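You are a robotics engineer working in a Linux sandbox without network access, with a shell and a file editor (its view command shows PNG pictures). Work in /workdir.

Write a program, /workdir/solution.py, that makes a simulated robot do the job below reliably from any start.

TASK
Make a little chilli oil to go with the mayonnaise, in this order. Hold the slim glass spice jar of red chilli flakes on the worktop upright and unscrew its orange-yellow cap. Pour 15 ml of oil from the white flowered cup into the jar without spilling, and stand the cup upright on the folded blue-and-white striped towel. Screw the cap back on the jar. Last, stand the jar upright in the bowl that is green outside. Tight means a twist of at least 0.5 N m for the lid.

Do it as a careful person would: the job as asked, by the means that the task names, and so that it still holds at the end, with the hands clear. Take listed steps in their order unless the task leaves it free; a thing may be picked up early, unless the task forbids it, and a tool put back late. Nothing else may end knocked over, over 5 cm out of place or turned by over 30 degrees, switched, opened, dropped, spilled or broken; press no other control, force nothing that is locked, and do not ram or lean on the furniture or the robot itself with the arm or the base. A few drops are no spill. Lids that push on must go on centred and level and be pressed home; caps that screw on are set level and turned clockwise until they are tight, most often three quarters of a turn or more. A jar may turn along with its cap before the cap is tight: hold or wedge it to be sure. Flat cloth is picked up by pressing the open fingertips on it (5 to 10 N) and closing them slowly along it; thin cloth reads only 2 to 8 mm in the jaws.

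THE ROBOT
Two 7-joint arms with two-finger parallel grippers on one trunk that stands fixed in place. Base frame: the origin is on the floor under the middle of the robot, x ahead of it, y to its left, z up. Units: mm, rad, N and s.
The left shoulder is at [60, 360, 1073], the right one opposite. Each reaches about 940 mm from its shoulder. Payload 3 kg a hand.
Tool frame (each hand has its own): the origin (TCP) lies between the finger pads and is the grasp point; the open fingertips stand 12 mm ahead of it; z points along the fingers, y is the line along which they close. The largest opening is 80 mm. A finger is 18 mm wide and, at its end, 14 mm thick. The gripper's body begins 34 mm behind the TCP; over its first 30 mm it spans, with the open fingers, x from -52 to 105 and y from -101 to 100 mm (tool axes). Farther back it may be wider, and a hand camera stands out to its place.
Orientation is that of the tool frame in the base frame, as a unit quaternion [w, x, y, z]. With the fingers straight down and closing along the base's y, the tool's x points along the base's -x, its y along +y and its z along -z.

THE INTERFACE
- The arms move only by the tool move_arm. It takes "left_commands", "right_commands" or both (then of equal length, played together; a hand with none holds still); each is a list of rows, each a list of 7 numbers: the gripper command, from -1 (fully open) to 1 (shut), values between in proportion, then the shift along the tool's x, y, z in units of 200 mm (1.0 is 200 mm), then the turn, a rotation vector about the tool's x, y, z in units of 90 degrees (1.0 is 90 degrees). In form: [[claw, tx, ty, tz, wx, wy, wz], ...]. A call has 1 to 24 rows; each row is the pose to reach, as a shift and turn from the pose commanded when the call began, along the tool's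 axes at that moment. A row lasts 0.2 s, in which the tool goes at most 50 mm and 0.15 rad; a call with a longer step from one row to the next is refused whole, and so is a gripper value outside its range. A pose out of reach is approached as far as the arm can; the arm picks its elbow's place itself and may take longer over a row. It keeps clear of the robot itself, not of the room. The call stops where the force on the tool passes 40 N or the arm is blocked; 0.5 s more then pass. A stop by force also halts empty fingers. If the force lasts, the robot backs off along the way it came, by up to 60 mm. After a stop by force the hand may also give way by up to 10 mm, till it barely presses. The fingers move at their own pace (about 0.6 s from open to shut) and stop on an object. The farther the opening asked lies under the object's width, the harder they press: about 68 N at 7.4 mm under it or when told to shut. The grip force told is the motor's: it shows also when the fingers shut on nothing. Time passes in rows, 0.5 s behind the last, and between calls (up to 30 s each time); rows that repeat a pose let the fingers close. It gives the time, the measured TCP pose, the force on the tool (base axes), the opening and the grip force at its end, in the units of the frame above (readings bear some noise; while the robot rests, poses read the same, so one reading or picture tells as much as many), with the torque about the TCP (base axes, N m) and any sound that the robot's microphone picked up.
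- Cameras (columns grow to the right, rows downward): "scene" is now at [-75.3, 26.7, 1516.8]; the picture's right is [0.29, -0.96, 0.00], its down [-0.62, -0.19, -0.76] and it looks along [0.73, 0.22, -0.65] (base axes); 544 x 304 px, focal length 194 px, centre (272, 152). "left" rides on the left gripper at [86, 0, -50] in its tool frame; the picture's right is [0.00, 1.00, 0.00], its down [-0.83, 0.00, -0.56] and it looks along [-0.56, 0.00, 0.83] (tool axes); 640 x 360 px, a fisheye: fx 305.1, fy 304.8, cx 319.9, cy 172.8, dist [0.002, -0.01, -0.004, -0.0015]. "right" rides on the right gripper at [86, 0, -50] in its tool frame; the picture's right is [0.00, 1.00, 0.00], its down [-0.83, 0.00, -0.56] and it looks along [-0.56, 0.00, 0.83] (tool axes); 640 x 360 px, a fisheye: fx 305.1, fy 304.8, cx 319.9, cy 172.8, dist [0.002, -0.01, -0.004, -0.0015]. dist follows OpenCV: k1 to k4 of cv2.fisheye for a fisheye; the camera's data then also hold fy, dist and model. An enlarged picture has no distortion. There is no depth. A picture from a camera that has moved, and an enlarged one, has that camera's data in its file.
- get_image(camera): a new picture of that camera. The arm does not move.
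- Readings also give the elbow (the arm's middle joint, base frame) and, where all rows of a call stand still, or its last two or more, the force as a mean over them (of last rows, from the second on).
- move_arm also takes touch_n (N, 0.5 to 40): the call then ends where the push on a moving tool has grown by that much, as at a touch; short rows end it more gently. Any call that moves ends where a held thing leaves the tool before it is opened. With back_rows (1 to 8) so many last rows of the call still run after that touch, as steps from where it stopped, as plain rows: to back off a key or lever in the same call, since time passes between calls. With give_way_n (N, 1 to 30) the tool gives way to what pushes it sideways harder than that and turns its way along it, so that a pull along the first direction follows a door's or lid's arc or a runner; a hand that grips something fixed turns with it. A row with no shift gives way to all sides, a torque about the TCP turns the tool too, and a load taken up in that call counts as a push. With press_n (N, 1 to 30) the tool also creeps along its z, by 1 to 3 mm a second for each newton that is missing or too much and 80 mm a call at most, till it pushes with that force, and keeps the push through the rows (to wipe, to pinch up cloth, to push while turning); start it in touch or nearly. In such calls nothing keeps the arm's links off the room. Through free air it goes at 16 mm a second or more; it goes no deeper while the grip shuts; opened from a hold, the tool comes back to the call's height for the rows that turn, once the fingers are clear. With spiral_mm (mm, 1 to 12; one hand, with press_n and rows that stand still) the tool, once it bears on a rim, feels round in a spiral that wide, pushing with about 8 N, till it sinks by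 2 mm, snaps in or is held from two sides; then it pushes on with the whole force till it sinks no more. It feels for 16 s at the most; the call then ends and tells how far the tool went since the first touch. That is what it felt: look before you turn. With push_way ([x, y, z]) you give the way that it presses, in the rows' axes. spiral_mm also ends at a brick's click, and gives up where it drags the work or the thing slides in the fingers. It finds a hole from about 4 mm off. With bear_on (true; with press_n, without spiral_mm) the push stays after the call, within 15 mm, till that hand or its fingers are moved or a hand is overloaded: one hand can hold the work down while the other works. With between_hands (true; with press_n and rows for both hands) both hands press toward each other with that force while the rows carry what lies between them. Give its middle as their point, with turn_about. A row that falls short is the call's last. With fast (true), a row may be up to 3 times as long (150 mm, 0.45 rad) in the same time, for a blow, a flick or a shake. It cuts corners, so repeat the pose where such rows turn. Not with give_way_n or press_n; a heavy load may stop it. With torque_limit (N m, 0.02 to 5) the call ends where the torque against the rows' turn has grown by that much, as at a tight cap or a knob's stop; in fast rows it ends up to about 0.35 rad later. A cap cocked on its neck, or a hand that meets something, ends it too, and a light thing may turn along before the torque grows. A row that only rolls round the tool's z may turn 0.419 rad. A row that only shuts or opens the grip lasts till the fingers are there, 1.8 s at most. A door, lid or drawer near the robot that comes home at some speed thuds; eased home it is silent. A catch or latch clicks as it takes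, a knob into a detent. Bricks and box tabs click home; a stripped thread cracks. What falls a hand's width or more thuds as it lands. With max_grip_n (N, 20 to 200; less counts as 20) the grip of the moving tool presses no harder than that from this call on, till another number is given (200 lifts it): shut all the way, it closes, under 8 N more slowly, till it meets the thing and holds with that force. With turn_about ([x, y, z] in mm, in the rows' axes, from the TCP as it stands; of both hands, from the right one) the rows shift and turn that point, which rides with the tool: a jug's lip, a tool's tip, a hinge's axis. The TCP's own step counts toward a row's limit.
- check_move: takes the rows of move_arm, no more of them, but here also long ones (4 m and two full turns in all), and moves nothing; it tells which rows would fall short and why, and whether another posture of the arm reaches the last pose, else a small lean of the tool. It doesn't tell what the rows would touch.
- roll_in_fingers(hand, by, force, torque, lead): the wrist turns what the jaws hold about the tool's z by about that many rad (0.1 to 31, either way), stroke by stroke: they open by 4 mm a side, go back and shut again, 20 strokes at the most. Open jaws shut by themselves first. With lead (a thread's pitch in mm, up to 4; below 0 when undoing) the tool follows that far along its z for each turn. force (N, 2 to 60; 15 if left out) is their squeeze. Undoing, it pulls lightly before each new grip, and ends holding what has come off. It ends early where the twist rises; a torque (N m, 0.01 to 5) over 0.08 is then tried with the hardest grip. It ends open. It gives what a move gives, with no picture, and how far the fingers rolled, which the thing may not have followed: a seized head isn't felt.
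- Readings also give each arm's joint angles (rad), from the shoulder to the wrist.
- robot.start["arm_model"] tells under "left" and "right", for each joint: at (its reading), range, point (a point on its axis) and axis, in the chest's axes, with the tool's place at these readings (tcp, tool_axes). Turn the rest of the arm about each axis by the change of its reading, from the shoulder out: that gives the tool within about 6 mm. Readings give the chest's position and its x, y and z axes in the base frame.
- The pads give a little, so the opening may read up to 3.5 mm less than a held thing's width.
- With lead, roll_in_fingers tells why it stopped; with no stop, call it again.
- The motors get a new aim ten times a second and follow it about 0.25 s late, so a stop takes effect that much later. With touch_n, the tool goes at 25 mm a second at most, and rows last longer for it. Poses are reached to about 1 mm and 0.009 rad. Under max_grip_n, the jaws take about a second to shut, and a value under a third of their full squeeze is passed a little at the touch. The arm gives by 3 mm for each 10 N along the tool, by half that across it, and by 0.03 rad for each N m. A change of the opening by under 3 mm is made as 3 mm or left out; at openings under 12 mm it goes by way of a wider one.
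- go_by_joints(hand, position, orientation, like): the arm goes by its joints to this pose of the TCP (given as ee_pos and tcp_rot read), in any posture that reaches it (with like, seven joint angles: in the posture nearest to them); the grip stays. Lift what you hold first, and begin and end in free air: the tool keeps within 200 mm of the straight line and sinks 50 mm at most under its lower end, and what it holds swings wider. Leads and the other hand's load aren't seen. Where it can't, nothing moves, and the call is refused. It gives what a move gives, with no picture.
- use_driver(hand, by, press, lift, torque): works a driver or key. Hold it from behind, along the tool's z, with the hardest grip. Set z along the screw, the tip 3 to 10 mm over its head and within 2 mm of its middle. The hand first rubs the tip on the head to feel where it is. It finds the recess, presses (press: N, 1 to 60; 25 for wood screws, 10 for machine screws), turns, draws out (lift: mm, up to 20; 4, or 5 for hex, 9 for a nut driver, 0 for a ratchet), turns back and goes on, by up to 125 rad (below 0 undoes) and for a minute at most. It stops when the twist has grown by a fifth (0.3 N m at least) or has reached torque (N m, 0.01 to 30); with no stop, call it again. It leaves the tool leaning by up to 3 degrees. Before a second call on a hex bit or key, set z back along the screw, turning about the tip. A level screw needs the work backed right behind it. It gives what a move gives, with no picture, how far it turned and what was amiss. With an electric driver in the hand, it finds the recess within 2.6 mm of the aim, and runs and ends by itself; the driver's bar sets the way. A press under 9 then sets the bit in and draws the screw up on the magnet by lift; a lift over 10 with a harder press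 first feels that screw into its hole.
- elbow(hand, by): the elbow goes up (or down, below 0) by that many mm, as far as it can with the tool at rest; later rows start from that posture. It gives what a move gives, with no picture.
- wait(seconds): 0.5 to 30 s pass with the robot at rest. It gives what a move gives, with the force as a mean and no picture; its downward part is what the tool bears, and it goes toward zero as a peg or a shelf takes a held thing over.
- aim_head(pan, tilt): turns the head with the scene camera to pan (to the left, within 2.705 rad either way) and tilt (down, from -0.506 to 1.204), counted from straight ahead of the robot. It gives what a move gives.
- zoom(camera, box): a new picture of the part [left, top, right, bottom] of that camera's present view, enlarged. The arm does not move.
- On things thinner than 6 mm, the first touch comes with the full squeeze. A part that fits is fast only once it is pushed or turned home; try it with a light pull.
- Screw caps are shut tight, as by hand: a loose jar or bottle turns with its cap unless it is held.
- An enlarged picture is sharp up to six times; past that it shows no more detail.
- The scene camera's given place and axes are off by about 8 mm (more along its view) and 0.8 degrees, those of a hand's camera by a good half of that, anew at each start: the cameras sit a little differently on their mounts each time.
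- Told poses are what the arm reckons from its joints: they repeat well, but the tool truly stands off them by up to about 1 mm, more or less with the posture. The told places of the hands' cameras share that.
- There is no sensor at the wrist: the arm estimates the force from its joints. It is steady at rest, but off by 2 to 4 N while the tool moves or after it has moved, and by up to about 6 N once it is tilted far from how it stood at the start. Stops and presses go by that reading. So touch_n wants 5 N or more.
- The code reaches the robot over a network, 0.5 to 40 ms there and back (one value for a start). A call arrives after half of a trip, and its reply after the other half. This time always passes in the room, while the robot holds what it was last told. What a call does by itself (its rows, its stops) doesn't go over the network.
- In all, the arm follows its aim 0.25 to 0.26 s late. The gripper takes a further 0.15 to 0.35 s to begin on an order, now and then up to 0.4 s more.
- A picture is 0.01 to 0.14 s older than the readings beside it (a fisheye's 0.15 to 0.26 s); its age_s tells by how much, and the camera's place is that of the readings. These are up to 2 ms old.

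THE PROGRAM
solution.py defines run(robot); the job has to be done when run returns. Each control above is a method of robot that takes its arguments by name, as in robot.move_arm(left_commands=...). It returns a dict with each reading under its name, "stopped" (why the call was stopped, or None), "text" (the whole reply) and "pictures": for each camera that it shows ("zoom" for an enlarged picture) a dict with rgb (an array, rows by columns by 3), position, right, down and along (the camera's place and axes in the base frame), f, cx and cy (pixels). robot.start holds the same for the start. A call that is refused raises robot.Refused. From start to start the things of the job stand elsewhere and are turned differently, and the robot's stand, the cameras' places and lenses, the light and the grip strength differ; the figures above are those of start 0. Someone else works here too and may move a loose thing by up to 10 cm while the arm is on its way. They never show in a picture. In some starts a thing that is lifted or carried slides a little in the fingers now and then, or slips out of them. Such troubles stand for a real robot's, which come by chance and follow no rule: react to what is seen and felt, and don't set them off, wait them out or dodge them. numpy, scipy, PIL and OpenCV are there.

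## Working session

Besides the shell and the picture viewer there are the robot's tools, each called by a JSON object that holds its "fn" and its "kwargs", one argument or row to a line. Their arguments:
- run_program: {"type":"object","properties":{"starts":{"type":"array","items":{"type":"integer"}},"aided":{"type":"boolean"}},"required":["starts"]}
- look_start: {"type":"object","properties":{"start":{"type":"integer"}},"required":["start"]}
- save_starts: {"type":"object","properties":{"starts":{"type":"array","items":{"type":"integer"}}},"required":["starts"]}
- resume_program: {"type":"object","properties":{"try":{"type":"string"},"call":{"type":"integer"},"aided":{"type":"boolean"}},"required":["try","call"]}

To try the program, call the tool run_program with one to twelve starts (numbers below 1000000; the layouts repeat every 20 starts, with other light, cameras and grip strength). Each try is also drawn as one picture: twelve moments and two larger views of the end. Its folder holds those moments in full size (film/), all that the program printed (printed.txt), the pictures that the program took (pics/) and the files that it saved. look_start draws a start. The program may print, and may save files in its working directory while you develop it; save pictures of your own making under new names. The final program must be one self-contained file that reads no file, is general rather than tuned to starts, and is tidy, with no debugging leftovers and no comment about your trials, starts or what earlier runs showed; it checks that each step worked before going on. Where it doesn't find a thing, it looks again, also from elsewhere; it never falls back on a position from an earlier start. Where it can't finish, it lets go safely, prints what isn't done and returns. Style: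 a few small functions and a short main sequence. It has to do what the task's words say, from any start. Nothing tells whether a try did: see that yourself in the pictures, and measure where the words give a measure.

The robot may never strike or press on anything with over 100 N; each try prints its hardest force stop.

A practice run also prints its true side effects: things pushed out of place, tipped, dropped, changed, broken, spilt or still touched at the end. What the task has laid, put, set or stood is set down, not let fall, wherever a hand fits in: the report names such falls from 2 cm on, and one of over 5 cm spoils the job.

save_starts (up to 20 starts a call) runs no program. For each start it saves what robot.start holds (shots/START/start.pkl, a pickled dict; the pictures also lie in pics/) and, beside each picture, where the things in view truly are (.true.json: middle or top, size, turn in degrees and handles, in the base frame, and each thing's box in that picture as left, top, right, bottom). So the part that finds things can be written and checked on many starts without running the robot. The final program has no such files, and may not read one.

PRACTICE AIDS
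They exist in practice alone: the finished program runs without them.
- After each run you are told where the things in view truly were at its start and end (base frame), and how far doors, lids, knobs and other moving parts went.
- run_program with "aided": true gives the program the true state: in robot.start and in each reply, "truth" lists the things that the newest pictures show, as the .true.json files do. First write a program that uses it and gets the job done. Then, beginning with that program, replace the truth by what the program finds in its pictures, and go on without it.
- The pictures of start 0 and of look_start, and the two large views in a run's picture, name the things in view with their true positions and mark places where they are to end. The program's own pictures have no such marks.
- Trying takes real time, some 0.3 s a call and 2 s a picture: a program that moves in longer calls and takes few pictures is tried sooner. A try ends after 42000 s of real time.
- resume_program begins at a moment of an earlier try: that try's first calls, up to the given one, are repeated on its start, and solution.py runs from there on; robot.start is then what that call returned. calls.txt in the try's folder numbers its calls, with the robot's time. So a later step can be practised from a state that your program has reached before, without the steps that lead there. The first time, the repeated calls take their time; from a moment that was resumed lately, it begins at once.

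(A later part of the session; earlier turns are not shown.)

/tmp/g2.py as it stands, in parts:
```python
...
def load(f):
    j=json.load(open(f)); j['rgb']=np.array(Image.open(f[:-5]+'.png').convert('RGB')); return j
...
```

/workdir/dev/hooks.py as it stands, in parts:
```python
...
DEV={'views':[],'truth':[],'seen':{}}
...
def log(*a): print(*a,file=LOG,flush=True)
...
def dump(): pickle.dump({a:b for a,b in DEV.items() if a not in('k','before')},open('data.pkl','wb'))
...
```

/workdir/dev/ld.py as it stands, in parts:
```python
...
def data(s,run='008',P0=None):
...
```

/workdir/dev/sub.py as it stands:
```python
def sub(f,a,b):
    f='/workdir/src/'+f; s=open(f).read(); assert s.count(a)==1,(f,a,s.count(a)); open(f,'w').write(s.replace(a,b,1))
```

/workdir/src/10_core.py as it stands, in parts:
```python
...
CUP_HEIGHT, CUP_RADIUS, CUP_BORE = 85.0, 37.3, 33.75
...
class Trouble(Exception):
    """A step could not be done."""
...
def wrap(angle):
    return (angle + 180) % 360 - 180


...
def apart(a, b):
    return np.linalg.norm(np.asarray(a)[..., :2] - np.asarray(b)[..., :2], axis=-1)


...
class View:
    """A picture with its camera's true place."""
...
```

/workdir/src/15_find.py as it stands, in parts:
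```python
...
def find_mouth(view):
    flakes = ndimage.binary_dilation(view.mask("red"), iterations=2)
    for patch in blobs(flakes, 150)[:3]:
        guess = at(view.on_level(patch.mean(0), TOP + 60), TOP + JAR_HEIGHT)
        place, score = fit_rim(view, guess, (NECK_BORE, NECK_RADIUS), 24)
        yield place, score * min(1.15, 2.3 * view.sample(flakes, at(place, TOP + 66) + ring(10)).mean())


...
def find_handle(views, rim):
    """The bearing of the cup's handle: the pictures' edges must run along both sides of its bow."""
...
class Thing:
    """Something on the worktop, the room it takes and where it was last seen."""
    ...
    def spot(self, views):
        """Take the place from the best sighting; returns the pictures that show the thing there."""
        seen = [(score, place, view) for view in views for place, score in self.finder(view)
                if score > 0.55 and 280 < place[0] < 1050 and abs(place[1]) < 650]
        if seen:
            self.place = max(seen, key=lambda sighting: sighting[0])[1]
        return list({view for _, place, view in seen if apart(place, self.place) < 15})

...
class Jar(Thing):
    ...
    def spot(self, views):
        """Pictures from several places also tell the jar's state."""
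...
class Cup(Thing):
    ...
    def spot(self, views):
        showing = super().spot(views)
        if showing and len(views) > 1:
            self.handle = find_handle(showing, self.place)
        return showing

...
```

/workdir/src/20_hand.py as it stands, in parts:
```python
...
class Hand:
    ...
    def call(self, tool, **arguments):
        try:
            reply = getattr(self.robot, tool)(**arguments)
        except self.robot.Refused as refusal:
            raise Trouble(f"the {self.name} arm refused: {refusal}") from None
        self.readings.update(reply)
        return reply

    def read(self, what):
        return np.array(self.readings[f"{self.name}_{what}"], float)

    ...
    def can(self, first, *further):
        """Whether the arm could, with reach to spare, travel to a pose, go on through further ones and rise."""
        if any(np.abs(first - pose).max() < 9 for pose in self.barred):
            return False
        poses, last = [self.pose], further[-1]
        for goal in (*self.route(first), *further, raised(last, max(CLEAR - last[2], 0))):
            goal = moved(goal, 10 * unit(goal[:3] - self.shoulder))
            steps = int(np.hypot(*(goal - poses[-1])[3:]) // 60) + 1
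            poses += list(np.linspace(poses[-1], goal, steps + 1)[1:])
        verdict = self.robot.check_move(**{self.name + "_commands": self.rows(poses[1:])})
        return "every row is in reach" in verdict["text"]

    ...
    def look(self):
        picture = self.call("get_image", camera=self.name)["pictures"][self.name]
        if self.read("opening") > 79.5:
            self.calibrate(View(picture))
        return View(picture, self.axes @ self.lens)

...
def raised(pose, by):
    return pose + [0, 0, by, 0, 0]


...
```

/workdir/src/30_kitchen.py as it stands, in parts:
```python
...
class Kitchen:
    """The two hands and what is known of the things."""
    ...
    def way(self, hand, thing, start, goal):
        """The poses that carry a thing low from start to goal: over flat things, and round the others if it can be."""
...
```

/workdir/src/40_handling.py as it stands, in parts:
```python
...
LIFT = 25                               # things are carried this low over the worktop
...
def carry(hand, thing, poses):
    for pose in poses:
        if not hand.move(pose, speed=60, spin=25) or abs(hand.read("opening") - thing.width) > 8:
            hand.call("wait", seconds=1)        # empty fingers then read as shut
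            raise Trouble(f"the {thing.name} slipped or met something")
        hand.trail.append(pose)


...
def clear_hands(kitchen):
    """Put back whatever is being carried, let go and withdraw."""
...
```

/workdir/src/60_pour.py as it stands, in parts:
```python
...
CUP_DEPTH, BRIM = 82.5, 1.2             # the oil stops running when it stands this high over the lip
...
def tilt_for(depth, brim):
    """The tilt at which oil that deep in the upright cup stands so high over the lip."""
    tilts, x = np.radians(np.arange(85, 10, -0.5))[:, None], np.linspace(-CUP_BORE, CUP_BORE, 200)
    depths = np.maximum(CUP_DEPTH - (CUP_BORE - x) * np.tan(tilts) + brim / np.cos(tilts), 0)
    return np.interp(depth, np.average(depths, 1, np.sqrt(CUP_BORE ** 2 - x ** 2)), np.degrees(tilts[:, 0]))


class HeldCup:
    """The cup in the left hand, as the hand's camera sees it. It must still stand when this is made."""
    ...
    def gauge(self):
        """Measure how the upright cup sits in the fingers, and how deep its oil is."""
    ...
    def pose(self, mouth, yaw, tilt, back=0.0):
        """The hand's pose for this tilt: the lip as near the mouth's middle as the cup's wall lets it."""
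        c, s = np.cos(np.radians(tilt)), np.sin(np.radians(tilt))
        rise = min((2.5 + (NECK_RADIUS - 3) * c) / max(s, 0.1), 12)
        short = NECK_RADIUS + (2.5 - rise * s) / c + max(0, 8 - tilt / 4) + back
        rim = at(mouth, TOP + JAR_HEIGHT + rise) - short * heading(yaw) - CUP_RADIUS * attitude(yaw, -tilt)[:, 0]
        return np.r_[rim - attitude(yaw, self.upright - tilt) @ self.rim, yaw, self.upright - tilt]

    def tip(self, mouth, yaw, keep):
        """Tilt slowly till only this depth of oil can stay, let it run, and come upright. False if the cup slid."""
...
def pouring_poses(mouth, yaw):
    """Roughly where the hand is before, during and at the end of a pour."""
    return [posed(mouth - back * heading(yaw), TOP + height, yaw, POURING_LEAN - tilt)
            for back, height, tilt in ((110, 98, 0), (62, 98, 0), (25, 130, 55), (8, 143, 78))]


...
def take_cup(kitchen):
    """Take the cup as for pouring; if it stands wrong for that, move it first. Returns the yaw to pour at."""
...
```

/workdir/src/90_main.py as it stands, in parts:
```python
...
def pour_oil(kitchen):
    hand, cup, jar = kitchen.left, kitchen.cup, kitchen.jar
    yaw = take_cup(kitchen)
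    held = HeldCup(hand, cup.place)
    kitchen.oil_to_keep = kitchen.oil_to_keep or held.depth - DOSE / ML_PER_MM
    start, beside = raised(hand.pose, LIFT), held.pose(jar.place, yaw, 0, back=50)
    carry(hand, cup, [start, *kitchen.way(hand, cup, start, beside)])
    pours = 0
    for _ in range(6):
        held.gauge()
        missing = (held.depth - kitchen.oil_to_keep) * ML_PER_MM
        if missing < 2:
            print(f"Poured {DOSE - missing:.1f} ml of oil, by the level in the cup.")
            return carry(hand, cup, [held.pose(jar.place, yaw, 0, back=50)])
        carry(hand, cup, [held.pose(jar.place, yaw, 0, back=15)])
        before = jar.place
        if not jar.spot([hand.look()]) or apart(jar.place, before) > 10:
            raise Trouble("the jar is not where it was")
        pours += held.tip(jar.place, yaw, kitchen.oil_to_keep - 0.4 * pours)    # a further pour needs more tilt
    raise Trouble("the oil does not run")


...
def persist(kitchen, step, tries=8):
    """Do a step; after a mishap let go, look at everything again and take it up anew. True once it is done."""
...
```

View /tmp/m.png

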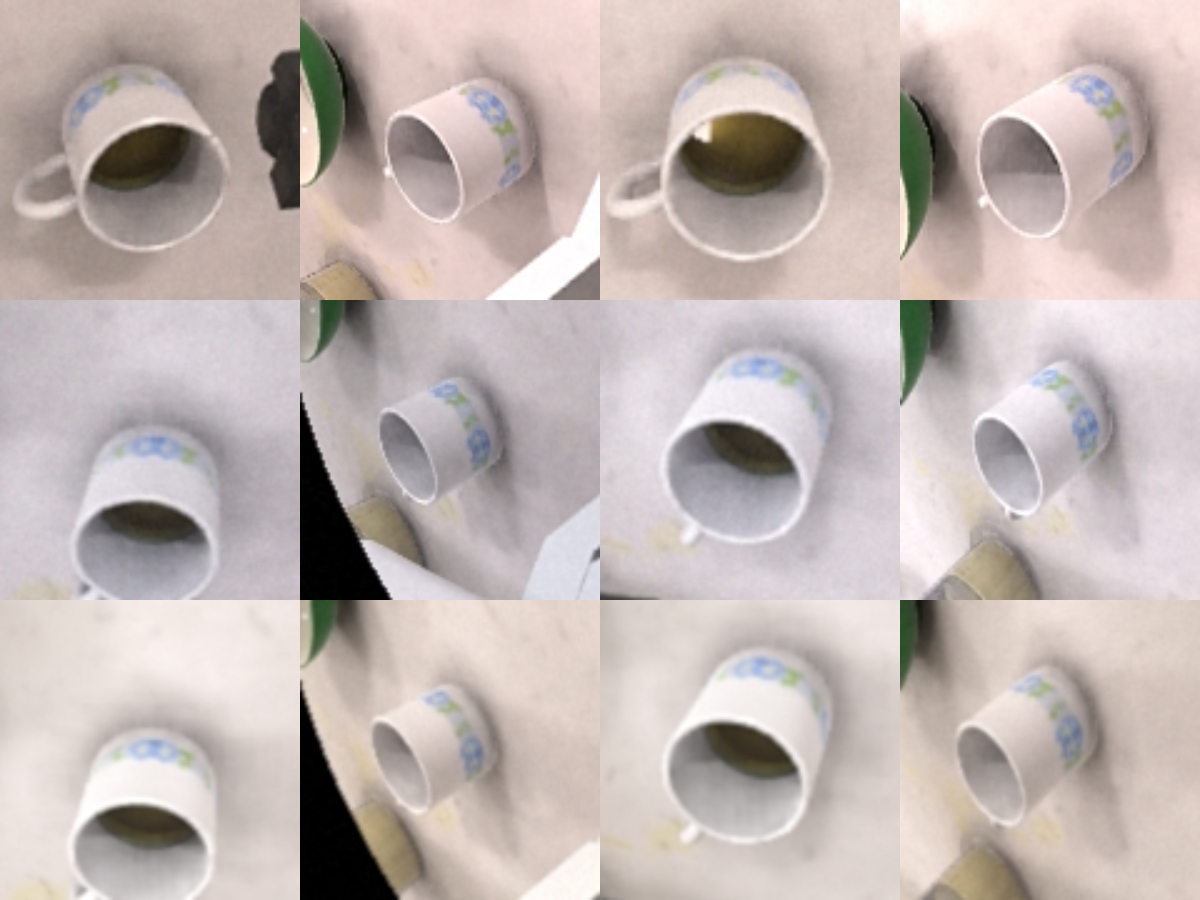

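```bash
cd /workdir && cat > /tmp/hd2.py <<'E'
exec(open('/workdir/dev/ld.py').read())
S=pickle.load(open('/tmp/surveys.pkl','rb'))
def mk(d):
    v=View.__new__(View); v.__dict__.update(d); return v
part=int(sys.argv[1]); out=[]
for s,(V,T) in list(S.items())[part::2]:
    V=[mk(d) for d in V]
    towel=Thing('towel',find_towel,1,1); towel.place=T.get('towel')
    c=Cup(towel); showing=c.spot(V)
    showing.sort(key=lambda v:apart(v.origin,c.place)); d=[apart(v.origin,c.place) for v in showing]
    sets=[showing[:1],showing[:2],[v for v,x in zip(showing,d) if x<d[0]+120],[v for v,x in zip(showing,d) if x<max(300,d[0]+1)],[v for v,x in zip(showing,d) if x<max(350,d[0]+1)]]
    out.append([int(s)]+[wrap(find_handle(x,c.place)-T['handle']) for x in sets]+[apart(c.place,T['cup'])])
pickle.dump(out,open(f'/tmp/hd{part}.pkl','wb'))
E
(python3 /tmp/hd2.py 0 & python3 /tmp/hd2.py 1; wait); python3 - <<'E'
import pickle,numpy as np
np.set_printoptions(precision=1,suppress=True)
R=np.array(pickle.load(open('/tmp/hd0.pkl','rb'))+pickle.load(open('/tmp/hd1.pkl','rb')))
print(np.percentile(abs(R[:,1:]),[50,90,100],axis=0)); print(R[abs(R[:,1:6]).max(1)>8])
E
```

```text
[[ 1.5  1.5  1.5  1.5  1.5  1.9]
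 [ 4.5  3.5  3.5  3.5  3.5  4.4]
 [51.5  4.5  5.5  5.5 24.5  6.3]]
[[105.   -4.5  -4.5  -4.5  -4.5 -24.5   4.3]
 [119.  -51.5  -3.5  -3.5  -3.5  -1.5   1.9]
 [199.  -47.5  -3.5  -3.5  -3.5  -1.5   0.6]
 [179.  -51.5  -1.5  -1.5  -1.5   2.5   1.6]]
```

```bash
cd /workdir && cat src/50_cap.py
```

```text
# ---------------------------------------------------------------- the cap

ON_NECK, ON_WORKTOP = TOP + CAP_SEAT + 17.3, TOP + 13.7     # heights of the fingers on the loose cap
HOLDING_YAWS = (270, 280, 260, 290, 250, 300, 310)
STROKE, RISE = 66, 0.6                  # one swing of the hand, and the thread's rise in it


def working_poses(place, yaw):
    """The left hand holds the jar from the side; the right one swings round the cap, slanted away from it."""
    first = max(220, yaw - 45)
    return [posed(place - 3 * heading(yaw), TOP + GRIP_JAR, yaw, 84),
            *(posed(place, TOP + GRIP_CAP + 5.5, first + turn, -40) for turn in (0, STROKE / 2, STROKE))]


def working_room(place, yaw):
    return [backed(pose, by) for pose in working_poses(place, yaw) for by in (0, 30, 60)]


def can_work(kitchen, place, yaw):
    hold, first, _, last = working_poses(place, yaw)
    return (kitchen.right.can(backed(first, 60), first, last, backed(last, 60))
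            and kitchen.left.can(backed(hold, 60), hold, backed(hold, 60)))


def choose_work_spot(kitchen):
    """Where to work on the jar, and the holding hand's yaw, with room for the cup on the towel too."""
    jar, cup = kitchen.jar, kitchen.cup
    on_towel = kitchen.towel.place + CUP_HEIGHT * UP
    fixed = kitchen.bowl.bulk() + cup.bulk(on_towel, 30) + cup.bulk(on_towel, 80)
    spots = kitchen.bare_spots(50, (480, 660), (-80, 200))
    if 465 < jar.place[0] < 675 and -95 < jar.place[1] < 215:
        spots.append(jar.place)

    def cost(choice):
        place, yaw = choice
        poses = working_room(place, yaw)
        cup_gap = room(poses, cup.bulk()) * (apart(place, cup.place) > 150)
        return (25 * max(25 - room(poses, fixed), 0) + min(25 * max(25 - cup_gap, 0), 250)
                + 150 * (place is not jar.place) + 0.4 * apart(place, (540, 50, 0)) + abs(yaw - 275) / 2)

    for place, yaw in sorted(((place, yaw) for place in spots for yaw in HOLDING_YAWS), key=cost):
        if can_work(kitchen, place, yaw):
            return place, yaw
    raise Trouble("there is no free place to work")


def clear_work_spot(kitchen):
    place, yaw = choose_work_spot(kitchen)
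    kitchen.work_poses = poses = working_room(place, yaw)
    if room(poses, kitchen.cup.bulk()) < 14 or apart(place, kitchen.cup.place) < 150:
        move_cup_aside(kitchen, place, poses)
    if place is not kitchen.jar.place:
        shift(kitchen, kitchen.jar, place)


def grip_jar_and_cap(kitchen, swing):
    """Take the jar with the left hand, and its cap with the right one at the start of this swing."""
    jar, others = kitchen.jar, kitchen.others(kitchen.jar)
    gaps = {yaw: min(room(working_room(jar.place, yaw), others), 25) for yaw in HOLDING_YAWS
            if can_work(kitchen, jar.place, yaw)}
    if max(gaps.values(), default=0) < 3:
        raise Trouble("there is no room for the hands at the jar")
    yaw = max(gaps, key=gaps.get)
    take(kitchen.left, jar, working_poses(jar.place, yaw)[0], width=2 * JAR_RADIUS - 1)
    _, first, middle, last = working_poses(jar.place, yaw)
    above = posed(jar.place + 70 * heading(middle[3]), CLEAR, middle[3], -25)
    take(kitchen.right, jar, first if swing > 0 else raised(last, 2), vantage=above)


def turn_cap(hand, angle):
    if not hand.move(raised(turned(hand.pose, angle), RISE * angle / STROKE), spin=20):
        raise Trouble("the cap does not turn")


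def regrip(hand, angle):
    hand.grip(2 * CAP_RADIUS + 10)
    if not hand.move(turned(hand.pose, angle), spin=20) or abs(hand.grip(0) - 2 * CAP_RADIUS) > 4:
        raise Trouble("the fingers lost the cap")


def unscrew(hand):
    """Swing the gripped cap anticlockwise, a little more than a full turn in all."""
    for stroke in range(6):
        if stroke:
            regrip(hand, -STROKE)
        turn_cap(hand, STROKE)


def tighten(hand, holder):
    """Turn the gripped cap clockwise bit by bit till the twist between the hands shows it tight. Returns the turn."""
    def twist():
        return (hand.read("moment")[2] - holder.read("moment")[2]) / 2

    slack, firm_steps = twist(), 0
    for step in range(80):
        if step and step % 8 == 0:
            regrip(hand, STROKE)
        turn_cap(hand, -STROKE / 8)
        firm_steps += twist() - slack > 0.6
        if twist() - slack > 0.95 or firm_steps == 5:
            return step * STROKE / 8
    raise Trouble("the cap does not get tight")


def sight_mouth(kitchen, hand, pose):
    """Hold the cap just beyond the jar and look at the open mouth. Returns how far off that was."""
    jar, before = kitchen.jar, kitchen.jar.place
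    carry(hand, kitchen.cap, [raised(moved(pose, -45 * heading(pose[3])), 25)])
    if not jar.spot([hand.look()]) or apart(jar.place, before) > 25:
        raise Trouble("the open jar does not show under the cap")
    return jar.place - before


def lay_cap_down(kitchen):
    jar, cap = kitchen.jar, kitchen.cap
    spots = [spot for spot in kitchen.bare_spots(50, (400, 760), (-260, 200)) if gap(spot, kitchen.others()) > 115]
    if not spots:
        raise Trouble("there is no free place for the cap")
    goal = min(spots, key=lambda spot: apart(spot, jar.place - (0, 140, 0)))
    hand, start, end = take_from_above(kitchen, jar, ON_NECK, at(goal, ON_WORKTOP))
    carry(hand, cap, [raised(start, 25)])
    jar.state = "open"
    sight_mouth(kitchen, hand, start)
    carry(hand, cap, [raised(end, ON_NECK - ON_WORKTOP + 25), raised(end, 25)])
    set_down(hand, end)
    let_go(hand)
    confirm(hand, cap, goal)


def seat_cap(hand, pose):
    """The cap fits closely: lower it at one place after another round the aim till it goes over the neck."""
    for offset in (np.zeros(3), *ring(1.1, n=6), *ring(2.2, n=11)):
        hand.move(raised(moved(pose, offset), 17), speed=30)
        if set_down(hand, moved(pose, offset)) < 5:
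            return
    raise Trouble("the cap does not go over the neck")


def put_cap_on(kitchen):
    jar, cap = kitchen.jar, kitchen.cap
    hand, start, end = take_from_above(kitchen, cap, ON_WORKTOP, at(jar.place, ON_NECK))
    carry(hand, cap, [raised(start, ON_NECK - ON_WORKTOP + 25)])
    end = moved(end, sight_mouth(kitchen, hand, end))
    carry(hand, cap, [raised(end, 25)])
    seat_cap(hand, end)
    let_go(hand)
    jar.state = "loose"
    confirm(hand, jar, end[:3])
```

```bash
cd /workdir && python3 - <<'E'
exec(open('dev/sub.py').read())
sub('15_find.py','''            self.handle = find_handle(showing, self.place)''','''            nearest = sorted(showing, key=lambda view: apart(view.origin, self.place))[:2]
            self.handle = find_handle(nearest, self.place)''')
E
cat > /tmp/mouth.py <<'E'
exec(open('/workdir/dev/ld.py').read())
def mk(d):
    v=View.__new__(View); v.__dict__.update(d); return v
part=int(sys.argv[1]); out=[]
for f in sorted(glob.glob('/workdir/runs/0[3-5]*/data.pkl'))[part::2]:
    run=f.split('/')[-2]
    try: V=pickle.load(open(f,'rb'))['views']
    except Exception: continue
    if not isinstance(V,list): continue
    for d in V:
        if 'jar' not in d['truth'] or d['dist'] is None: continue
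        kind=None
        if d['step']=='open_jar' and d['tag'] in('sight_mouth','lay_cap_down'): kind='dry'
        elif d['step']=='pour_oil' and d['tag'] in('pour_oil','persist') and 60<d['opening']<79: kind='pour'
        elif d['step']=='shut_jar' and d['tag'] in('sight_mouth','put_cap_on') and d['opening']<45: kind='wet'
        elif d['step']=='survey' and d['clock']<10: kind='shut'
        if kind and (kind!='shut' or len(out)%3==0):
            r=[(s,apart(p,d['truth']['jar'])) for p,s in find_mouth(mk(d))]
            out.append((kind,run,max([s for s,e in r if e<4],default=0),max([s for s,e in r if e>=4],default=0),max(r,default=(0,0))[1]))
pickle.dump(out,open(f'/tmp/mouth{part}.pkl','wb'))
E
(python3 /tmp/mouth.py 0 & python3 /tmp/mouth.py 1; wait); python3 - <<'E'
import pickle,numpy as np
np.set_printoptions(precision=2,suppress=True)
R=pickle.load(open('/tmp/mouth0.pkl','rb'))+pickle.load(open('/tmp/mouth1.pkl','rb'))
for k in('dry','pour','wet','shut'):
    X=np.array([r[2:] for r in R if r[0]==k])
    if len(X): print(k,len(X),'true',np.percentile(X[:,0],[0,5,25,50,100]),'false',np.percentile(X[:,1],[50,90,100]),'err',np.percentile(X[:,2],[50,90,100]))
E
```

```text
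dry 52 true [0.   0.8  0.88 0.91 1.01] false [0.   0.   0.61] err [0.96 1.61 4.13]
pour 106 true [0.64 0.77 0.81 0.86 0.96] false [0. 0. 0.] err [1.26 1.76 2.77]
wet 52 true [0.6  0.76 0.83 0.86 0.99] false [0. 0. 0.] err [0.82 1.71 3.17]
shut 4 true [0. 0. 0. 0. 0.] false [0.   0.25 0.35] err [ 0.   14.98 21.39]
```

```bash
cd /workdir && python3 - <<'E'
exec(open('dev/sub.py').read())
sub('15_find.py','score * min(1.15, 2.3 * view.sample','score * min(1.35, 2.7 * view.sample')
sub('20_hand.py','''        if any(np.abs(first - pose).max() < 9 for pose in self.barred):''','''        if any(np.abs(goal - pose).max() < 9 for goal in (first, *further) for pose in self.barred):''')
sub('40_handling.py','''            hand.call("wait", seconds=1)        # empty fingers then read as shut
''','''            if "out of reach" in hand.readings["text"]:
                hand.barred.append(poses[-1])
                raise Trouble(f"the arm cannot bring the {thing.name} there")
            hand.call("wait", seconds=1)        # empty fingers then read as shut
''')
sub('60_pour.py','''raised(hand.pose, LIFT), held.pose(jar.place, yaw, 0, back=50)''','''raised(hand.pose, LIFT), pouring_poses(jar.place, yaw)[0]''') if 'raised(hand.pose, LIFT), held.pose' in open('src/60_pour.py').read() else sub('90_main.py','''raised(hand.pose, LIFT), held.pose(jar.place, yaw, 0, back=50)''','''raised(hand.pose, LIFT), pouring_poses(jar.place, yaw)[0]''')
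sub('90_main.py','''return carry(hand, cup, [held.pose(jar.place, yaw, 0, back=50)])''','''return carry(hand, cup, [beside])''')
E
cat > dev/t_topup.py <<'E'

# ================= settling experiment
def pour_oil(kitchen):
    hand, cup, jar = kitchen.left, kitchen.cup, kitchen.jar
    yaw = take_cup(kitchen)
    held = HeldCup(hand, cup.place)
    def series(n):
        t0=hand.readings['clock']; s=[]
        for _ in range(n): held.gauge(); s.append(round(float(held.depth),2))
        log('SERIES',s)
    series(2)
    start, beside = raised(hand.pose, LIFT), pouring_poses(jar.place, yaw)[0]
    carry(hand, cup, [start, *kitchen.way(hand, cup, start, beside)])
    out=DEV.setdefault('out',[])
    series(8)
    while len(out)<2:
        x=3.7 if not out else 0.9
        carry(hand, cup, [held.pose(jar.place, yaw, 0, back=15)])
        before = jar.place
        if not jar.spot([hand.look()]) or apart(jar.place, before) > 10:
            raise Trouble("the jar is not where it was")
        d=held.depth
        ok=held.tip(jar.place, yaw, d-x)
        series(14)
        out.append(1); log('TOPUP',ok,x,d,held.depth,tilt_for(d-x,BRIM))
    carry(hand, cup, [beside]); series(3)
    clear_hands(kitchen); take_cup(kitchen); held=HeldCup(hand,cup.place); series(3); clear_hands(kitchen)

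def run(robot):
    kitchen = Kitchen(robot)
    steps = [Kitchen.survey, open_jar, pour_oil]
    while steps and persist(kitchen, steps[0]):
        steps.pop(0)
    print(len(steps))
E
bash dev/build.sh dev/hooks.py dev/t_topup.py; grep -n "beside" src/90_main.py
```

```text
20:    start, beside = raised(hand.pose, LIFT), pouring_poses(jar.place, yaw)[0]
21:    carry(hand, cup, [start, *kitchen.way(hand, cup, start, beside)])
28:            return carry(hand, cup, [beside])
79:    beside = posed(bowl.place + 125 * unit(at(start, 0) - at(end, 0)), start[2] + LIFT, *end[3:])
80:    carry(hand, jar, [raised(start, LIFT), *kitchen.way(hand, jar, raised(start, LIFT), beside),
81:                      raised(beside, end[2] + over - beside[2]), raised(end, over)])
```

{"fn": "run_program", "kwargs": {
  "starts": [212,215,206,207,209,171],
  "aided": true
}}

```text
start 212: the program ran to its end; ended at 680 s after 401 calls; force stops 0; side effects: none; picture: runs/061_start212/film.png
truly, at the start (base frame, mm): chilli flakes jar middle [775.0, 26.0, 950.0], turned 65.0 degrees; flowered cup middle [741.0, -227.0, 943.0], turned -96.0 degrees; folded tea towel middle [736.0, 216.0, 908.0], turned -126.0 degrees; dip bowl top [619.0, -419.0, 908.0], turned -56.0 degrees
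truly, at the end (base frame, mm): chilli flakes jar middle [562.0, 39.0, 950.0], turned 58.0 degrees; flowered cup middle [687.0, -72.0, 943.0], turned -31.0 degrees; folded tea towel middle [736.0, 216.0, 908.0], turned -126.0 degrees; dip bowl top [619.0, -419.0, 908.0], turned -56.0 degrees; green bowl middle [619.0, -419.0, 934.0], turned -56.0 degrees
truly, parts that move: kitchen scale tare button slides from 0 (shut) to 2 (open) mm: -0 at the start, -0 to -0 on the way, -0 at the end; socket switch turns from -9 (shut) to 9 (open) degrees: 9 at the start, 9 to 9 on the way, 9 at the end; kettle switch turns from 0 (shut) to 14 (open) degrees: 0 at the start, 0 to 0 on the way, 0 at the end; top drawer slides from 0 (shut) to 475 (open) mm: 0 at the start, 0 to 0 on the way, 0 at the end; second drawer slides from 0 (shut) to 475 (open) mm: 0 at the start, 0 to 0 on the way, 0 at the end; blender turbo key slides from 0 (shut) to 2 (open) mm: -0 at the start, -0 to -0 on the way, -0 at the end; blender on key slides from 0 (shut) to 2 (open) mm: -0 at the start, -0 to -0 on the way, -0 at the end; speed dial turns from 0 (shut) to 160 (open) degrees: 0 at the start, 0 to 0 on the way, 0 at the end
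pour_oil: the cup slipped or met something
0

start 215: the program ran to its end; ended at 757 s after 630 calls; force stops 0; side effects: none; picture: runs/061_start215/film.png
truly, at the start (base frame, mm): chilli flakes jar middle [591.0, 145.0, 950.0], turned -175.0 degrees; flowered cup middle [422.0, 34.0, 943.0], turned 94.0 degrees; folded tea towel middle [532.0, 314.0, 908.0], turned 178.0 degrees; dip bowl top [412.0, -346.0, 908.0], turned -24.0 degrees; blender on key middle [751.0, -402.0, 1227.0], slid to -0.0 (shut 0.0, open 2.0); speed dial middle [782.0, -391.0, 1269.0], turned to 0.0 degrees (shut 0.0, open 160.0); blender turbo key middle [745.0, -404.0, 1203.0], slid to -0.0 (shut 0.0, open 2.0); lid middle [591.0, 145.0, 994.0], turned -175.0 degrees; stick blender middle [769.0, -396.0, 1171.0], turned -70.0 degrees; blender shaft middle [720.0, -413.0, 1000.0], turned -70.0 degrees; green bowl middle [412.0, -346.0, 934.0], turned -24.0 degrees
truly, at the end (base frame, mm): chilli flakes jar middle [599.0, -19.0, 950.0], turned 171.0 degrees; flowered cup middle [430.0, 21.0, 943.0], turned 95.0 degrees; folded tea towel middle [532.0, 314.0, 908.0], turned 178.0 degrees; dip bowl top [412.0, -346.0, 908.0], turned -24.0 degrees; green bowl middle [412.0, -346.0, 934.0], turned -24.0 degrees; stick blender middle [769.0, -396.0, 1171.0], turned -70.0 degrees; blender shaft middle [720.0, -413.0, 1000.0], turned -70.0 degrees; speed dial middle [782.0, -391.0, 1269.0], turned to 0.0 degrees (shut 0.0, open 160.0); blending beaker middle [693.0, -423.0, 977.0], turned -90.0 degrees; lid middle [601.0, -160.0, 909.0], turned -166.0 degrees
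truly, parts that move: blender on key slides from 0 (shut) to 2 (open) mm: -0 at the start, -0 to -0 on the way, -0 at the end; speed dial turns from 0 (shut) to 160 (open) degrees: 0 at the start, 0 to 0 on the way, 0 at the end; blender turbo key slides from 0 (shut) to 2 (open) mm: -0 at the start, -0 to -0 on the way, -0 at the end; kitchen scale tare button slides from 0 (shut) to 2 (open) mm: -0 at the start, -0 to -0 on the way, -0 at the end; socket switch turns from -9 (shut) to 9 (open) degrees: 9 at the start, 9 to 9 on the way, 9 at the end; kettle lid turns from 0 (shut) to 82 (open) degrees: -0 at the start, -0 to -0 on the way, -0 at the end; kettle switch turns from 0 (shut) to 14 (open) degrees: 0 at the start, 0 to 0 on the way, 0 at the end; top drawer slides from 0 (shut) to 475 (open) mm: 0 at the start, 0 to 0 on the way, 0 at the end
pour_oil: the cup slipped or met something
pour_oil: the arm cannot bring the cup there
0

start 206: the program ran to its end; ended at 598 s after 315 calls; force stops 0; side effects: none; picture: runs/061_start206/film.png
truly, at the start (base frame, mm): chilli flakes jar middle [695.0, -64.0, 950.0], turned -23.0 degrees; flowered cup middle [534.0, -206.0, 943.0], turned 160.0 degrees; folded tea towel middle [480.0, 304.0, 908.0], turned 26.0 degrees; dip bowl top [529.0, -480.0, 908.0], turned -107.0 degrees; lid middle [695.0, -64.0, 994.0], turned -23.0 degrees; blender on key middle [851.0, -502.0, 1227.0], slid to -0.0 (shut 0.0, open 2.0)
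truly, at the end (base frame, mm): chilli flakes jar middle [518.0, 40.0, 950.0], turned -8.0 degrees; flowered cup middle [534.0, -206.0, 943.0], turned 161.0 degrees; folded tea towel middle [480.0, 304.0, 908.0], turned 26.0 degrees; dip bowl top [529.0, -480.0, 908.0], turned -107.0 degrees; green bowl middle [529.0, -480.0, 934.0], turned -107.0 degrees
truly, parts that move: blender on key slides from 0 (shut) to 2 (open) mm: -0 at the start, -0 to -0 on the way, -0 at the end; blender turbo key slides from 0 (shut) to 2 (open) mm: -0 at the start, -0 to -0 on the way, -0 at the end; kitchen scale tare button slides from 0 (shut) to 2 (open) mm: -0 at the start, -0 to -0 on the way, -0 at the end; socket switch turns from -9 (shut) to 9 (open) degrees: 9 at the start, 9 to 9 on the way, 9 at the end; kettle switch turns from 0 (shut) to 14 (open) degrees: 0 at the start, 0 to 0 on the way, 0 at the end; top drawer slides from 0 (shut) to 475 (open) mm: 0 at the start, 0 to 0 on the way, 0 at the end; second drawer slides from 0 (shut) to 475 (open) mm: 0 at the start, 0 to 0 on the way, 0 at the end
0

start 207: the program ran to its end; ended at 597 s after 542 calls; force stops 0; side effects: none; picture: runs/061_start207/film.png
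truly, at the start (base frame, mm): chilli flakes jar middle [698.0, 226.0, 950.0], turned 44.0 degrees; flowered cup middle [516.0, 15.0, 943.0], turned -1.0 degrees; folded tea towel middle [488.0, 344.0, 908.0], turned -14.0 degrees; dip bowl top [488.0, -365.0, 908.0], turned -141.0 degrees; blender turbo key middle [795.0, -354.0, 1203.0], slid to -0.0 (shut 0.0, open 2.0); speed dial middle [832.0, -341.0, 1269.0], turned to 0.0 degrees (shut 0.0, open 160.0); stick blender middle [819.0, -346.0, 1171.0], turned -70.0 degrees; blender shaft middle [770.0, -363.0, 1000.0], turned -70.0 degrees; lid middle [698.0, 226.0, 994.0], turned 44.0 degrees; blending beaker middle [743.0, -373.0, 977.0], turned -90.0 degrees; green bowl middle [488.0, -365.0, 934.0], turned -141.0 degrees
truly, at the end (base frame, mm): chilli flakes jar middle [660.0, -77.0, 950.0], turned 23.0 degrees; flowered cup middle [517.0, 14.0, 943.0], turned -2.0 degrees; folded tea towel middle [488.0, 344.0, 908.0], turned -14.0 degrees; dip bowl top [488.0, -365.0, 908.0], turned -141.0 degrees; green bowl middle [488.0, -365.0, 934.0], turned -141.0 degrees; stick blender middle [819.0, -346.0, 1171.0], turned -70.0 degrees; blender shaft middle [770.0, -363.0, 1000.0], turned -70.0 degrees; blending beaker middle [743.0, -373.0, 977.0], turned -90.0 degrees; speed dial middle [832.0, -341.0, 1269.0], turned to 0.0 degrees (shut 0.0, open 160.0); lid middle [661.0, -220.0, 909.0], turned 44.0 degrees
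truly, parts that move: blender turbo key slides from 0 (shut) to 2 (open) mm: -0 at the start, -0 to -0 on the way, -0 at the end; speed dial turns from 0 (shut) to 160 (open) degrees: 0 at the start, 0 to 0 on the way, 0 at the end; kitchen scale tare button slides from 0 (shut) to 2 (open) mm: -0 at the start, -0 to -0 on the way, -0 at the end; socket switch turns from -9 (shut) to 9 (open) degrees: 9 at the start, 9 to 9 on the way, 9 at the end; kettle switch turns from 0 (shut) to 14 (open) degrees: 0 at the start, 0 to 0 on the way, 0 at the end; kettle lid turns from 0 (shut) to 82 (open) degrees: -0 at the start, -0 to -0 on the way, -0 at the end; top drawer slides from 0 (shut) to 475 (open) mm: 0 at the start, 0 to 0 on the way, 0 at the end; second drawer slides from 0 (shut) to 475 (open) mm: 0 at the start, 0 to 0 on the way, 0 at the end
0

start 209: the program ran to its end; ended at 571 s after 292 calls; force stops 0; side effects: none; picture: runs/061_start209/film.png
truly, at the start (base frame, mm): chilli flakes jar middle [671.0, 88.0, 950.0], turned -118.0 degrees; flowered cup middle [462.0, 12.0, 943.0], turned 30.0 degrees; folded tea towel middle [449.0, 365.0, 908.0], turned 150.0 degrees; dip bowl top [461.0, -377.0, 908.0], turned 50.0 degrees; lid middle [671.0, 88.0, 994.0], turned -118.0 degrees; blender on key middle [801.0, -352.0, 1227.0], slid to -0.0 (shut 0.0, open 2.0); blender turbo key middle [795.0, -354.0, 1203.0], slid to -0.0 (shut 0.0, open 2.0); speed dial middle [832.0, -341.0, 1269.0], turned to 0.0 degrees (shut 0.0, open 160.0); stick blender middle [819.0, -346.0, 1171.0], turned -70.0 degrees
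truly, at the end (base frame, mm): chilli flakes jar middle [671.0, 88.0, 950.0], turned -117.0 degrees; flowered cup middle [462.0, 12.0, 943.0], turned 30.0 degrees; folded tea towel middle [449.0, 365.0, 908.0], turned 150.0 degrees; dip bowl top [461.0, -377.0, 908.0], turned 50.0 degrees; green bowl middle [461.0, -377.0, 934.0], turned 50.0 degrees; blender turbo key middle [795.0, -354.0, 1203.0], slid to -0.0 (shut 0.0, open 2.0); blender on key middle [801.0, -352.0, 1227.0], slid to -0.0 (shut 0.0, open 2.0); stick blender middle [819.0, -346.0, 1171.0], turned -70.0 degrees; blender shaft middle [770.0, -363.0, 1000.0], turned -70.0 degrees; blending beaker middle [743.0, -373.0, 977.0], turned -90.0 degrees; speed dial middle [832.0, -341.0, 1269.0], turned to 0.0 degrees (shut 0.0, open 160.0)
truly, parts that move: blender on key slides from 0 (shut) to 2 (open) mm: -0 at the start, -0 to -0 on the way, -0 at the end; blender turbo key slides from 0 (shut) to 2 (open) mm: -0 at the start, -0 to -0 on the way, -0 at the end; speed dial turns from 0 (shut) to 160 (open) degrees: 0 at the start, 0 to 0 on the way, 0 at the end; kitchen scale tare button slides from 0 (shut) to 2 (open) mm: -0 at the start, -0 to -0 on the way, -0 at the end; socket switch turns from -9 (shut) to 9 (open) degrees: 9 at the start, 9 to 9 on the way, 9 at the end; kettle switch turns from 0 (shut) to 14 (open) degrees: 0 at the start, 0 to 0 on the way, 0 at the end; kettle lid turns from 0 (shut) to 82 (open) degrees: -0 at the start, -0 to -0 on the way, -0 at the end; top drawer slides from 0 (shut) to 475 (open) mm: 0 at the start, 0 to 0 on the way, 0 at the end
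0

start 171: the program ran to its end; ended at 595 s after 323 calls; force stops 0; side effects: none; picture: runs/061_start171/film.png
truly, at the start (base frame, mm): chilli flakes jar middle [699.0, 275.0, 950.0], turned -132.0 degrees; flowered cup middle [547.0, 113.0, 943.0], turned -77.0 degrees; folded tea towel middle [498.0, 491.0, 908.0], turned -43.0 degrees; dip bowl top [552.0, -242.0, 908.0], turned 160.0 degrees; green bowl middle [552.0, -242.0, 934.0], turned 160.0 degrees; blender turbo key middle [845.0, -304.0, 1203.0], slid to -0.0 (shut 0.0, open 2.0); stick blender middle [869.0, -296.0, 1171.0], turned -70.0 degrees; speed dial middle [882.0, -291.0, 1269.0], turned to 0.0 degrees (shut 0.0, open 160.0); lid middle [699.0, 275.0, 994.0], turned -132.0 degrees; blender shaft middle [820.0, -313.0, 1000.0], turned -70.0 degrees
truly, at the end (base frame, mm): chilli flakes jar middle [545.0, 39.0, 950.0], turned -156.0 degrees; flowered cup middle [761.0, 110.0, 943.0], turned 2.0 degrees; folded tea towel middle [498.0, 491.0, 908.0], turned -43.0 degrees; dip bowl top [552.0, -242.0, 908.0], turned 160.0 degrees; green bowl middle [552.0, -242.0, 934.0], turned 160.0 degrees
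truly, parts that move: blender turbo key slides from 0 (shut) to 2 (open) mm: -0 at the start, -0 to -0 on the way, -0 at the end; speed dial turns from 0 (shut) to 160 (open) degrees: 0 at the start, 0 to 0 on the way, 0 at the end; kitchen scale tare button slides from 0 (shut) to 2 (open) mm: -0 at the start, -0 to -0 on the way, -0 at the end; top drawer slides from 0 (shut) to 475 (open) mm: 0 at the start, 0 to 0 on the way, 0 at the end; socket switch turns from -9 (shut) to 9 (open) degrees: 9 at the start, 9 to 9 on the way, 9 at the end; kettle switch turns from 0 (shut) to 14 (open) degrees: 0 at the start, 0 to 0 on the way, 0 at the end; kettle lid turns from 0 (shut) to 82 (open) degrees: -0 at the start, -0 to -0 on the way, -0 at the end; blender on key slides from 0 (shut) to 2 (open) mm: -0 at the start, -0 to -0 on the way, -0 at the end
0
```

```bash
cd /workdir && for s in 212 215 206 207 209 171; do echo == $s; grep "SERIES\|TOPUP" runs/061_start$s/log.txt | cut -c1-130; done; for s in 212 215; do grep -B3 -A1 "pour_oil/carry.*seconds': 1\|out of reach" runs/061_start$s/log.txt | cut -c1-330; echo; done
```

```text
== 212
SERIES [20.1, 20.09]
SERIES [20.01, 20.01, 20.01, 20.02, 20.02, 20.02, 20.04, 20.01]
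SERIES [16.46, 16.58, 16.67, 16.84, 16.81, 16.81, 16.84, 16.82, 16.83, 16.81, 16.81, 16.82, 16.83, 16.82]
TOPUP True 3.7 20.00865481041302 16.823936068192154 70.1350266444438
SERIES [15.67, 15.85, 15.96, 16.14, 16.12, 16.11, 16.11, 16.12, 16.13, 16.11, 16.11, 16.09, 16.12, 16.1]
TOPUP True 0.9 16.823936068192154 16.100238321739482 70.47162535760567
SERIES [16.15, 16.15, 16.16]
SERIES [16.14, 16.15, 16.14]
== 215
SERIES [25.81, 25.84]
SERIES [25.86, 25.86]
SERIES [25.89, 25.9]
SERIES [25.89, 25.91, 25.88, 25.89, 25.93, 25.9, 25.92, 25.92]
SERIES [21.67, 21.87, 21.95, 22.16, 22.09, 22.08, 22.08, 22.08, 22.11, 22.07, 22.07, 22.08, 22.1, 22.07]
TOPUP True 3.7 25.915067846540467 22.07102126621104 65.2758864994516
SERIES [20.14, 20.58, 20.91, 21.03, 21.29, 21.29, 21.27, 21.27, 21.27, 21.28, 21.27, 21.28, 21.28, 21.28]
TOPUP True 0.9 22.07102126621104 21.27684776920271 66.09582849540558
SERIES [21.24, 21.26, 21.26]
SERIES [21.21, 21.18, 21.17]
== 206
SERIES [21.32, 21.31]
SERIES [20.32, 20.78, 21.07, 21.31, 21.31, 21.31, 21.32, 21.31]
SERIES [17.86, 18.0, 18.12, 18.31, 18.31, 18.31, 18.3, 18.3, 18.29, 18.3, 18.28, 18.27, 18.27, 18.28]
TOPUP True 3.7 21.308425720710332 18.282895934613023 69.0157728784508
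SERIES [17.35, 17.5, 17.61, 17.83, 17.8, 17.81, 17.81, 17.81, 17.81, 17.8, 17.82, 17.8, 17.78, 17.79]
TOPUP True 0.9 18.282895934613023 17.787686050479635 69.2083770446623
SERIES [17.81, 17.8, 17.82]
SERIES [17.81, 17.78, 17.81]
== 207
SERIES [22.32, 22.31]
SERIES [22.33, 22.35, 22.36, 22.35, 22.36, 22.36, 22.38, 22.35]
SERIES [18.35, 18.6, 18.87, 19.06, 19.26, 19.25, 19.23, 19.25, 19.26, 19.24, 19.23, 19.26, 19.25, 19.26]
TOPUP True 3.7 22.348009363663387 19.260575361533462 68.14319311973782
SERIES [18.24, 18.34, 18.46, 18.64, 18.65, 18.65, 18.64, 18.63, 18.63, 18.63, 18.62, 18.64, 18.64, 18.64]
TOPUP True 0.9 19.260575361533462 18.642353879294483 68.3828632725585
SERIES [18.61, 18.6, 18.61]
SERIES [18.59, 18.59, 18.59]
== 209
SERIES [22.47, 22.47]
SERIES [22.5, 22.49, 22.51, 22.49, 22.48, 22.51, 22.5, 22.49]
SERIES [18.45, 18.6, 18.74, 18.89, 18.89, 18.9, 18.9, 18.9, 18.9, 18.89, 18.9, 18.91, 18.91, 18.87]
TOPUP True 3.7 22.488442624328343 18.867882146351363 68.0260961138329
SERIES [17.51, 17.66, 17.77, 17.94, 17.93, 17.95, 17.93, 17.93, 17.92, 17.94, 17.93, 17.93, 17.93, 17.91]
TOPUP True 0.9 18.867882146351363 17.911723904948445 68.71258642223084
SERIES [17.92, 17.93, 17.91]
SERIES [17.9, 17.9, 17.9]
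== 171
SERIES [25.32, 25.35]
SERIES [25.3, 25.31, 25.33, 25.29, 25.32, 25.31, 25.31, 25.31]
SERIES [25.33, 25.31, 25.31, 25.31, 25.29, 25.33, 25.3, 25.31, 25.3, 25.3, 25.29, 25.31, 25.3, 25.31]
TOPUP False 3.7 25.312191050122074 25.313452507279145 65.74768809900316
SERIES [23.35, 23.52, 23.6, 23.73, 23.73, 23.73, 23.73, 23.74, 23.72, 23.74, 23.73, 23.74, 23.72, 23.77]
TOPUP True 0.9 25.313452507279145 23.768817640702764 63.594074738662435
SERIES [23.74, 23.73, 23.73]
SERIES [23.77, 23.75, 23.69]

SERIES [25.81, 25.84]
243.5 l carry/_leant/_sounds [434.1  32.3 998.1  11.8  44.2] op 72.9 F [ 0.3 -2.3 -1.9] Mz -0.03 q [ 31  -7  17 144 -67  39 -67]   
244.9 l carry/_leant/_sounds [ 433.8   32.6 1045.6   11.9   44. ] op 52.7 F [ 1.1 -1.6 -0.4] Mz -0.08 q [ 32 -13  16 144 -58  40 -76]  STOP stopped in row 5 (left hand): the held thing left the tool; the commanded pose is now the measured one ['stopped in row 5 (left hand): the held thing left the tool; the commanded pose is now
246.4 l persist/pour_oil/carry/_leant/_sounds [ 434.2   32.3 1045.1   11.9   44. ] op 0.0 F [ 0.7 -2.1 -0.4] Mz -0.02 q [ 32 -13  17 144 -58  41 -76] {'seconds': 1}  
247.6 l clear_hands/let_go/grip/_leant/_sounds [ 434.2   32.4 1045.5   11.9   44. ] op 14.0 F [ 0.3 -2.2 -0.1] Mz -0.01 q [ 32 -13  17 144 -58  41 -76]   
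--
SERIES [25.86, 25.86]
318.2 l carry/_leant/_sounds [440.3  20.2 996.9  10.   43.8] op 74.3 F [ 0.1 -2.  -3. ] Mz -0.02 q [ 30  -6  18 142 -68  37 -67]   
321.2 l carry/_leant/_sounds [ 440.    19.2 1098.2   10.    43.8] op 74.3 F [-0.2 -2.7 -1.9] Mz -0.08 q [ 33 -16  16 140 -51  43 -86]   
324.7 l carry/_leant/_sounds [ 540.6 -110.  1096.5   56.5   44.3] op 74.3 F [-1.7  0.3 -0.2] Mz -0.28 q [ 43  34  19  72 -49  98 -60]   ['left hand out of reach, approached as far as the arm can: row 15 (row 15: the arm would meet the other arm; short by 6.0 mm and 0.035 rad)']
328.6 l clear_hands/_leant/_sounds [ 439.6   20.2 1097.6   10.4   43.9] op 74.3 F [ 1.4 -2.4 -2.6] Mz -0.01 q [ 32 -16  17 140 -51  43 -86]   
```

```bash
cd /workdir; grep -B2 -A1 "held thing left" runs/061_start212/log.txt | cut -c1-200; cat > /tmp/g6.py <<'E'
exec(open('/workdir/dev/ld.py').read())
import re
def keep_for(t,brim,H=CUP_DEPTH):
    x=np.linspace(-CUP_BORE,CUP_BORE,200); t=np.radians(t)
    return np.average(np.maximum(H-(CUP_BORE-x)*np.tan(t)+brim/np.cos(t),0),weights=np.sqrt(CUP_BORE**2-x**2))
def rows(pat,settled):
  R=[]
  for f in sorted(glob.glob(pat)):
    g=None; low=None; pend=None
    for l in open(f):
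        m=re.search(r'gauge depth ([\d.]+) upright ([\d.]+)',l)
        if m: g=tuple(map(float,m.groups()))
        if 'tip' in l and ' l ' in l and "'seconds': 5" in l:
            p=np.array(re.search(r'\[([^\]]+)\]',l).group(1).split(),float); pend=(g[0],g[1]-p[4])
        if l.startswith('TOPUP True'): R.append((pend[0],pend[1],g[0],float(l.split()[-1])))
  return np.array(R)
A=rows('/workdir/runs/061*/log.txt',1)
for r in A: print(r,'resid %.2f'%(r[2]-keep_for(r[1],1.2)))
B=rows('/workdir/runs/060*/log.txt',0)
old=np.array([r[2:5] for r in pickle.load(open('/tmp/rows.pkl','rb'))])
for n,X in (('settled',A),('060 early',B),('old early',old)):
    res=X[:,2]-[keep_for(t,1.2) for t in X[:,1]]; c=np.polyfit(X[:,1]-68,res,1); print(n,len(X),c,np.std(res-np.polyval(c,X[:,1]-68)))
X=np.r_[A,B]; print('tilt - aim',np.mean(X[:,1]-X[:,3]),np.std(X[:,1]-X[:,3]))
for H in (70,74,78,82.5):
    from scipy.optimize import minimize_scalar
    Y=np.r_[A[:,1:3],B[:,1:3]+[0,.5],old[:,1:3]+[0,.5]]
    f=lambda b:np.mean((Y[:,1]-[keep_for(t,b,H) for t in Y[:,0]])**2); r=minimize_scalar(f); print(H,r.x,np.sqrt(r.fun))
print(np.polyfit(Y[:,1]-20,Y[:,0],1),np.polyfit(Y[:,0]-68,Y[:,1],1))
E
python3 /tmp/g6.py; echo high routes:; for f in runs/0[3-6]*/log.txt; do awk -v f=$f '/ carry\/_/ && /op 7[2-6]/ {gsub(/\[ */,"[ "); if ($7>1085) n++} END{if(n) print f,n}' $f; done; ls runs/0[3-6]*/log.txt | wc -l
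```

```text
221.3 r take_from_above/take/grip/_leant/_sounds [ 728.5 -224.9  970.9  171.9    0.4] op 75.1 F [-1.6 -1.5 -0.3] Mz 0.29 q [ 6 29  7 93 -4 59 22]   
223.0 r carry/_leant/_sounds [ 728.2 -224.8  996.1  171.7   -0. ] op 75.1 F [-2.1 -1.3 -4.3] Mz -0.17 q [ 6 27  7 92 -3 61 22]   
225.9 r carry/_leant/_sounds [ 687.5 -104.1  997.1  228.9   -0.3] op 65.1 F [-1.8 -0.3  4.3] Mz 0.22 q [  7  27  18  93  -9  61 -21]  STOP stopped in row 13 (right hand): the held thing left the tool;
227.4 r move_cup_aside/shift/carry/_leant/_sounds [ 687.4 -104.3  996.4  228.9   -0.2] op 4.1 F [-1.3 -0.6  0.3] Mz 0.04 q [  7  27  18  93  -9  61 -21] {'seconds': 1}  
[25.31 63.95 23.77 63.59] resid -0.17
[21.31 68.97 18.28 69.02] resid 0.62
[18.28 69.25 17.79 69.21] resid 0.46
[22.35 68.27 19.26 68.14] resid 0.76
[19.26 68.41 18.64 68.38] resid 0.31
[22.49 68.38 18.87 68.03] resid 0.51
[18.87 69.03 17.91 68.71] resid 0.32
[20.01 70.28 16.82 70.14] resid 0.68
[16.82 70.49 16.1  70.47] resid 0.20
[25.92 65.45 22.07 65.28] resid 0.08
[22.07 66.13 21.28 66.1 ] resid 0.15
settled 11 [0.1  0.35] 0.19140122631283765
060 early 52 [ 0.07 -0.04] 0.1997161774531217
old early 83 [0.09 0.06] 0.3021727398233546
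tilt - aim 0.07841243644424138 0.1392845179176653
70 6.146409651023352 0.4662383807776836
74 4.6984369425126085 0.33708015505276995
78 3.2484121437664215 0.2720950158323074
82.5 1.6146879287090152 0.32539127706826276
[-0.89 67.46] [-1.11 19.38]
high routes:
runs/058_start194/log.txt 7
runs/060_start206/log.txt 3
runs/060_start207/log.txt 2
runs/060_start208/log.txt 3
runs/060_start215/log.txt 10
runs/061_start207/log.txt 2
runs/061_start215/log.txt 2
72
```

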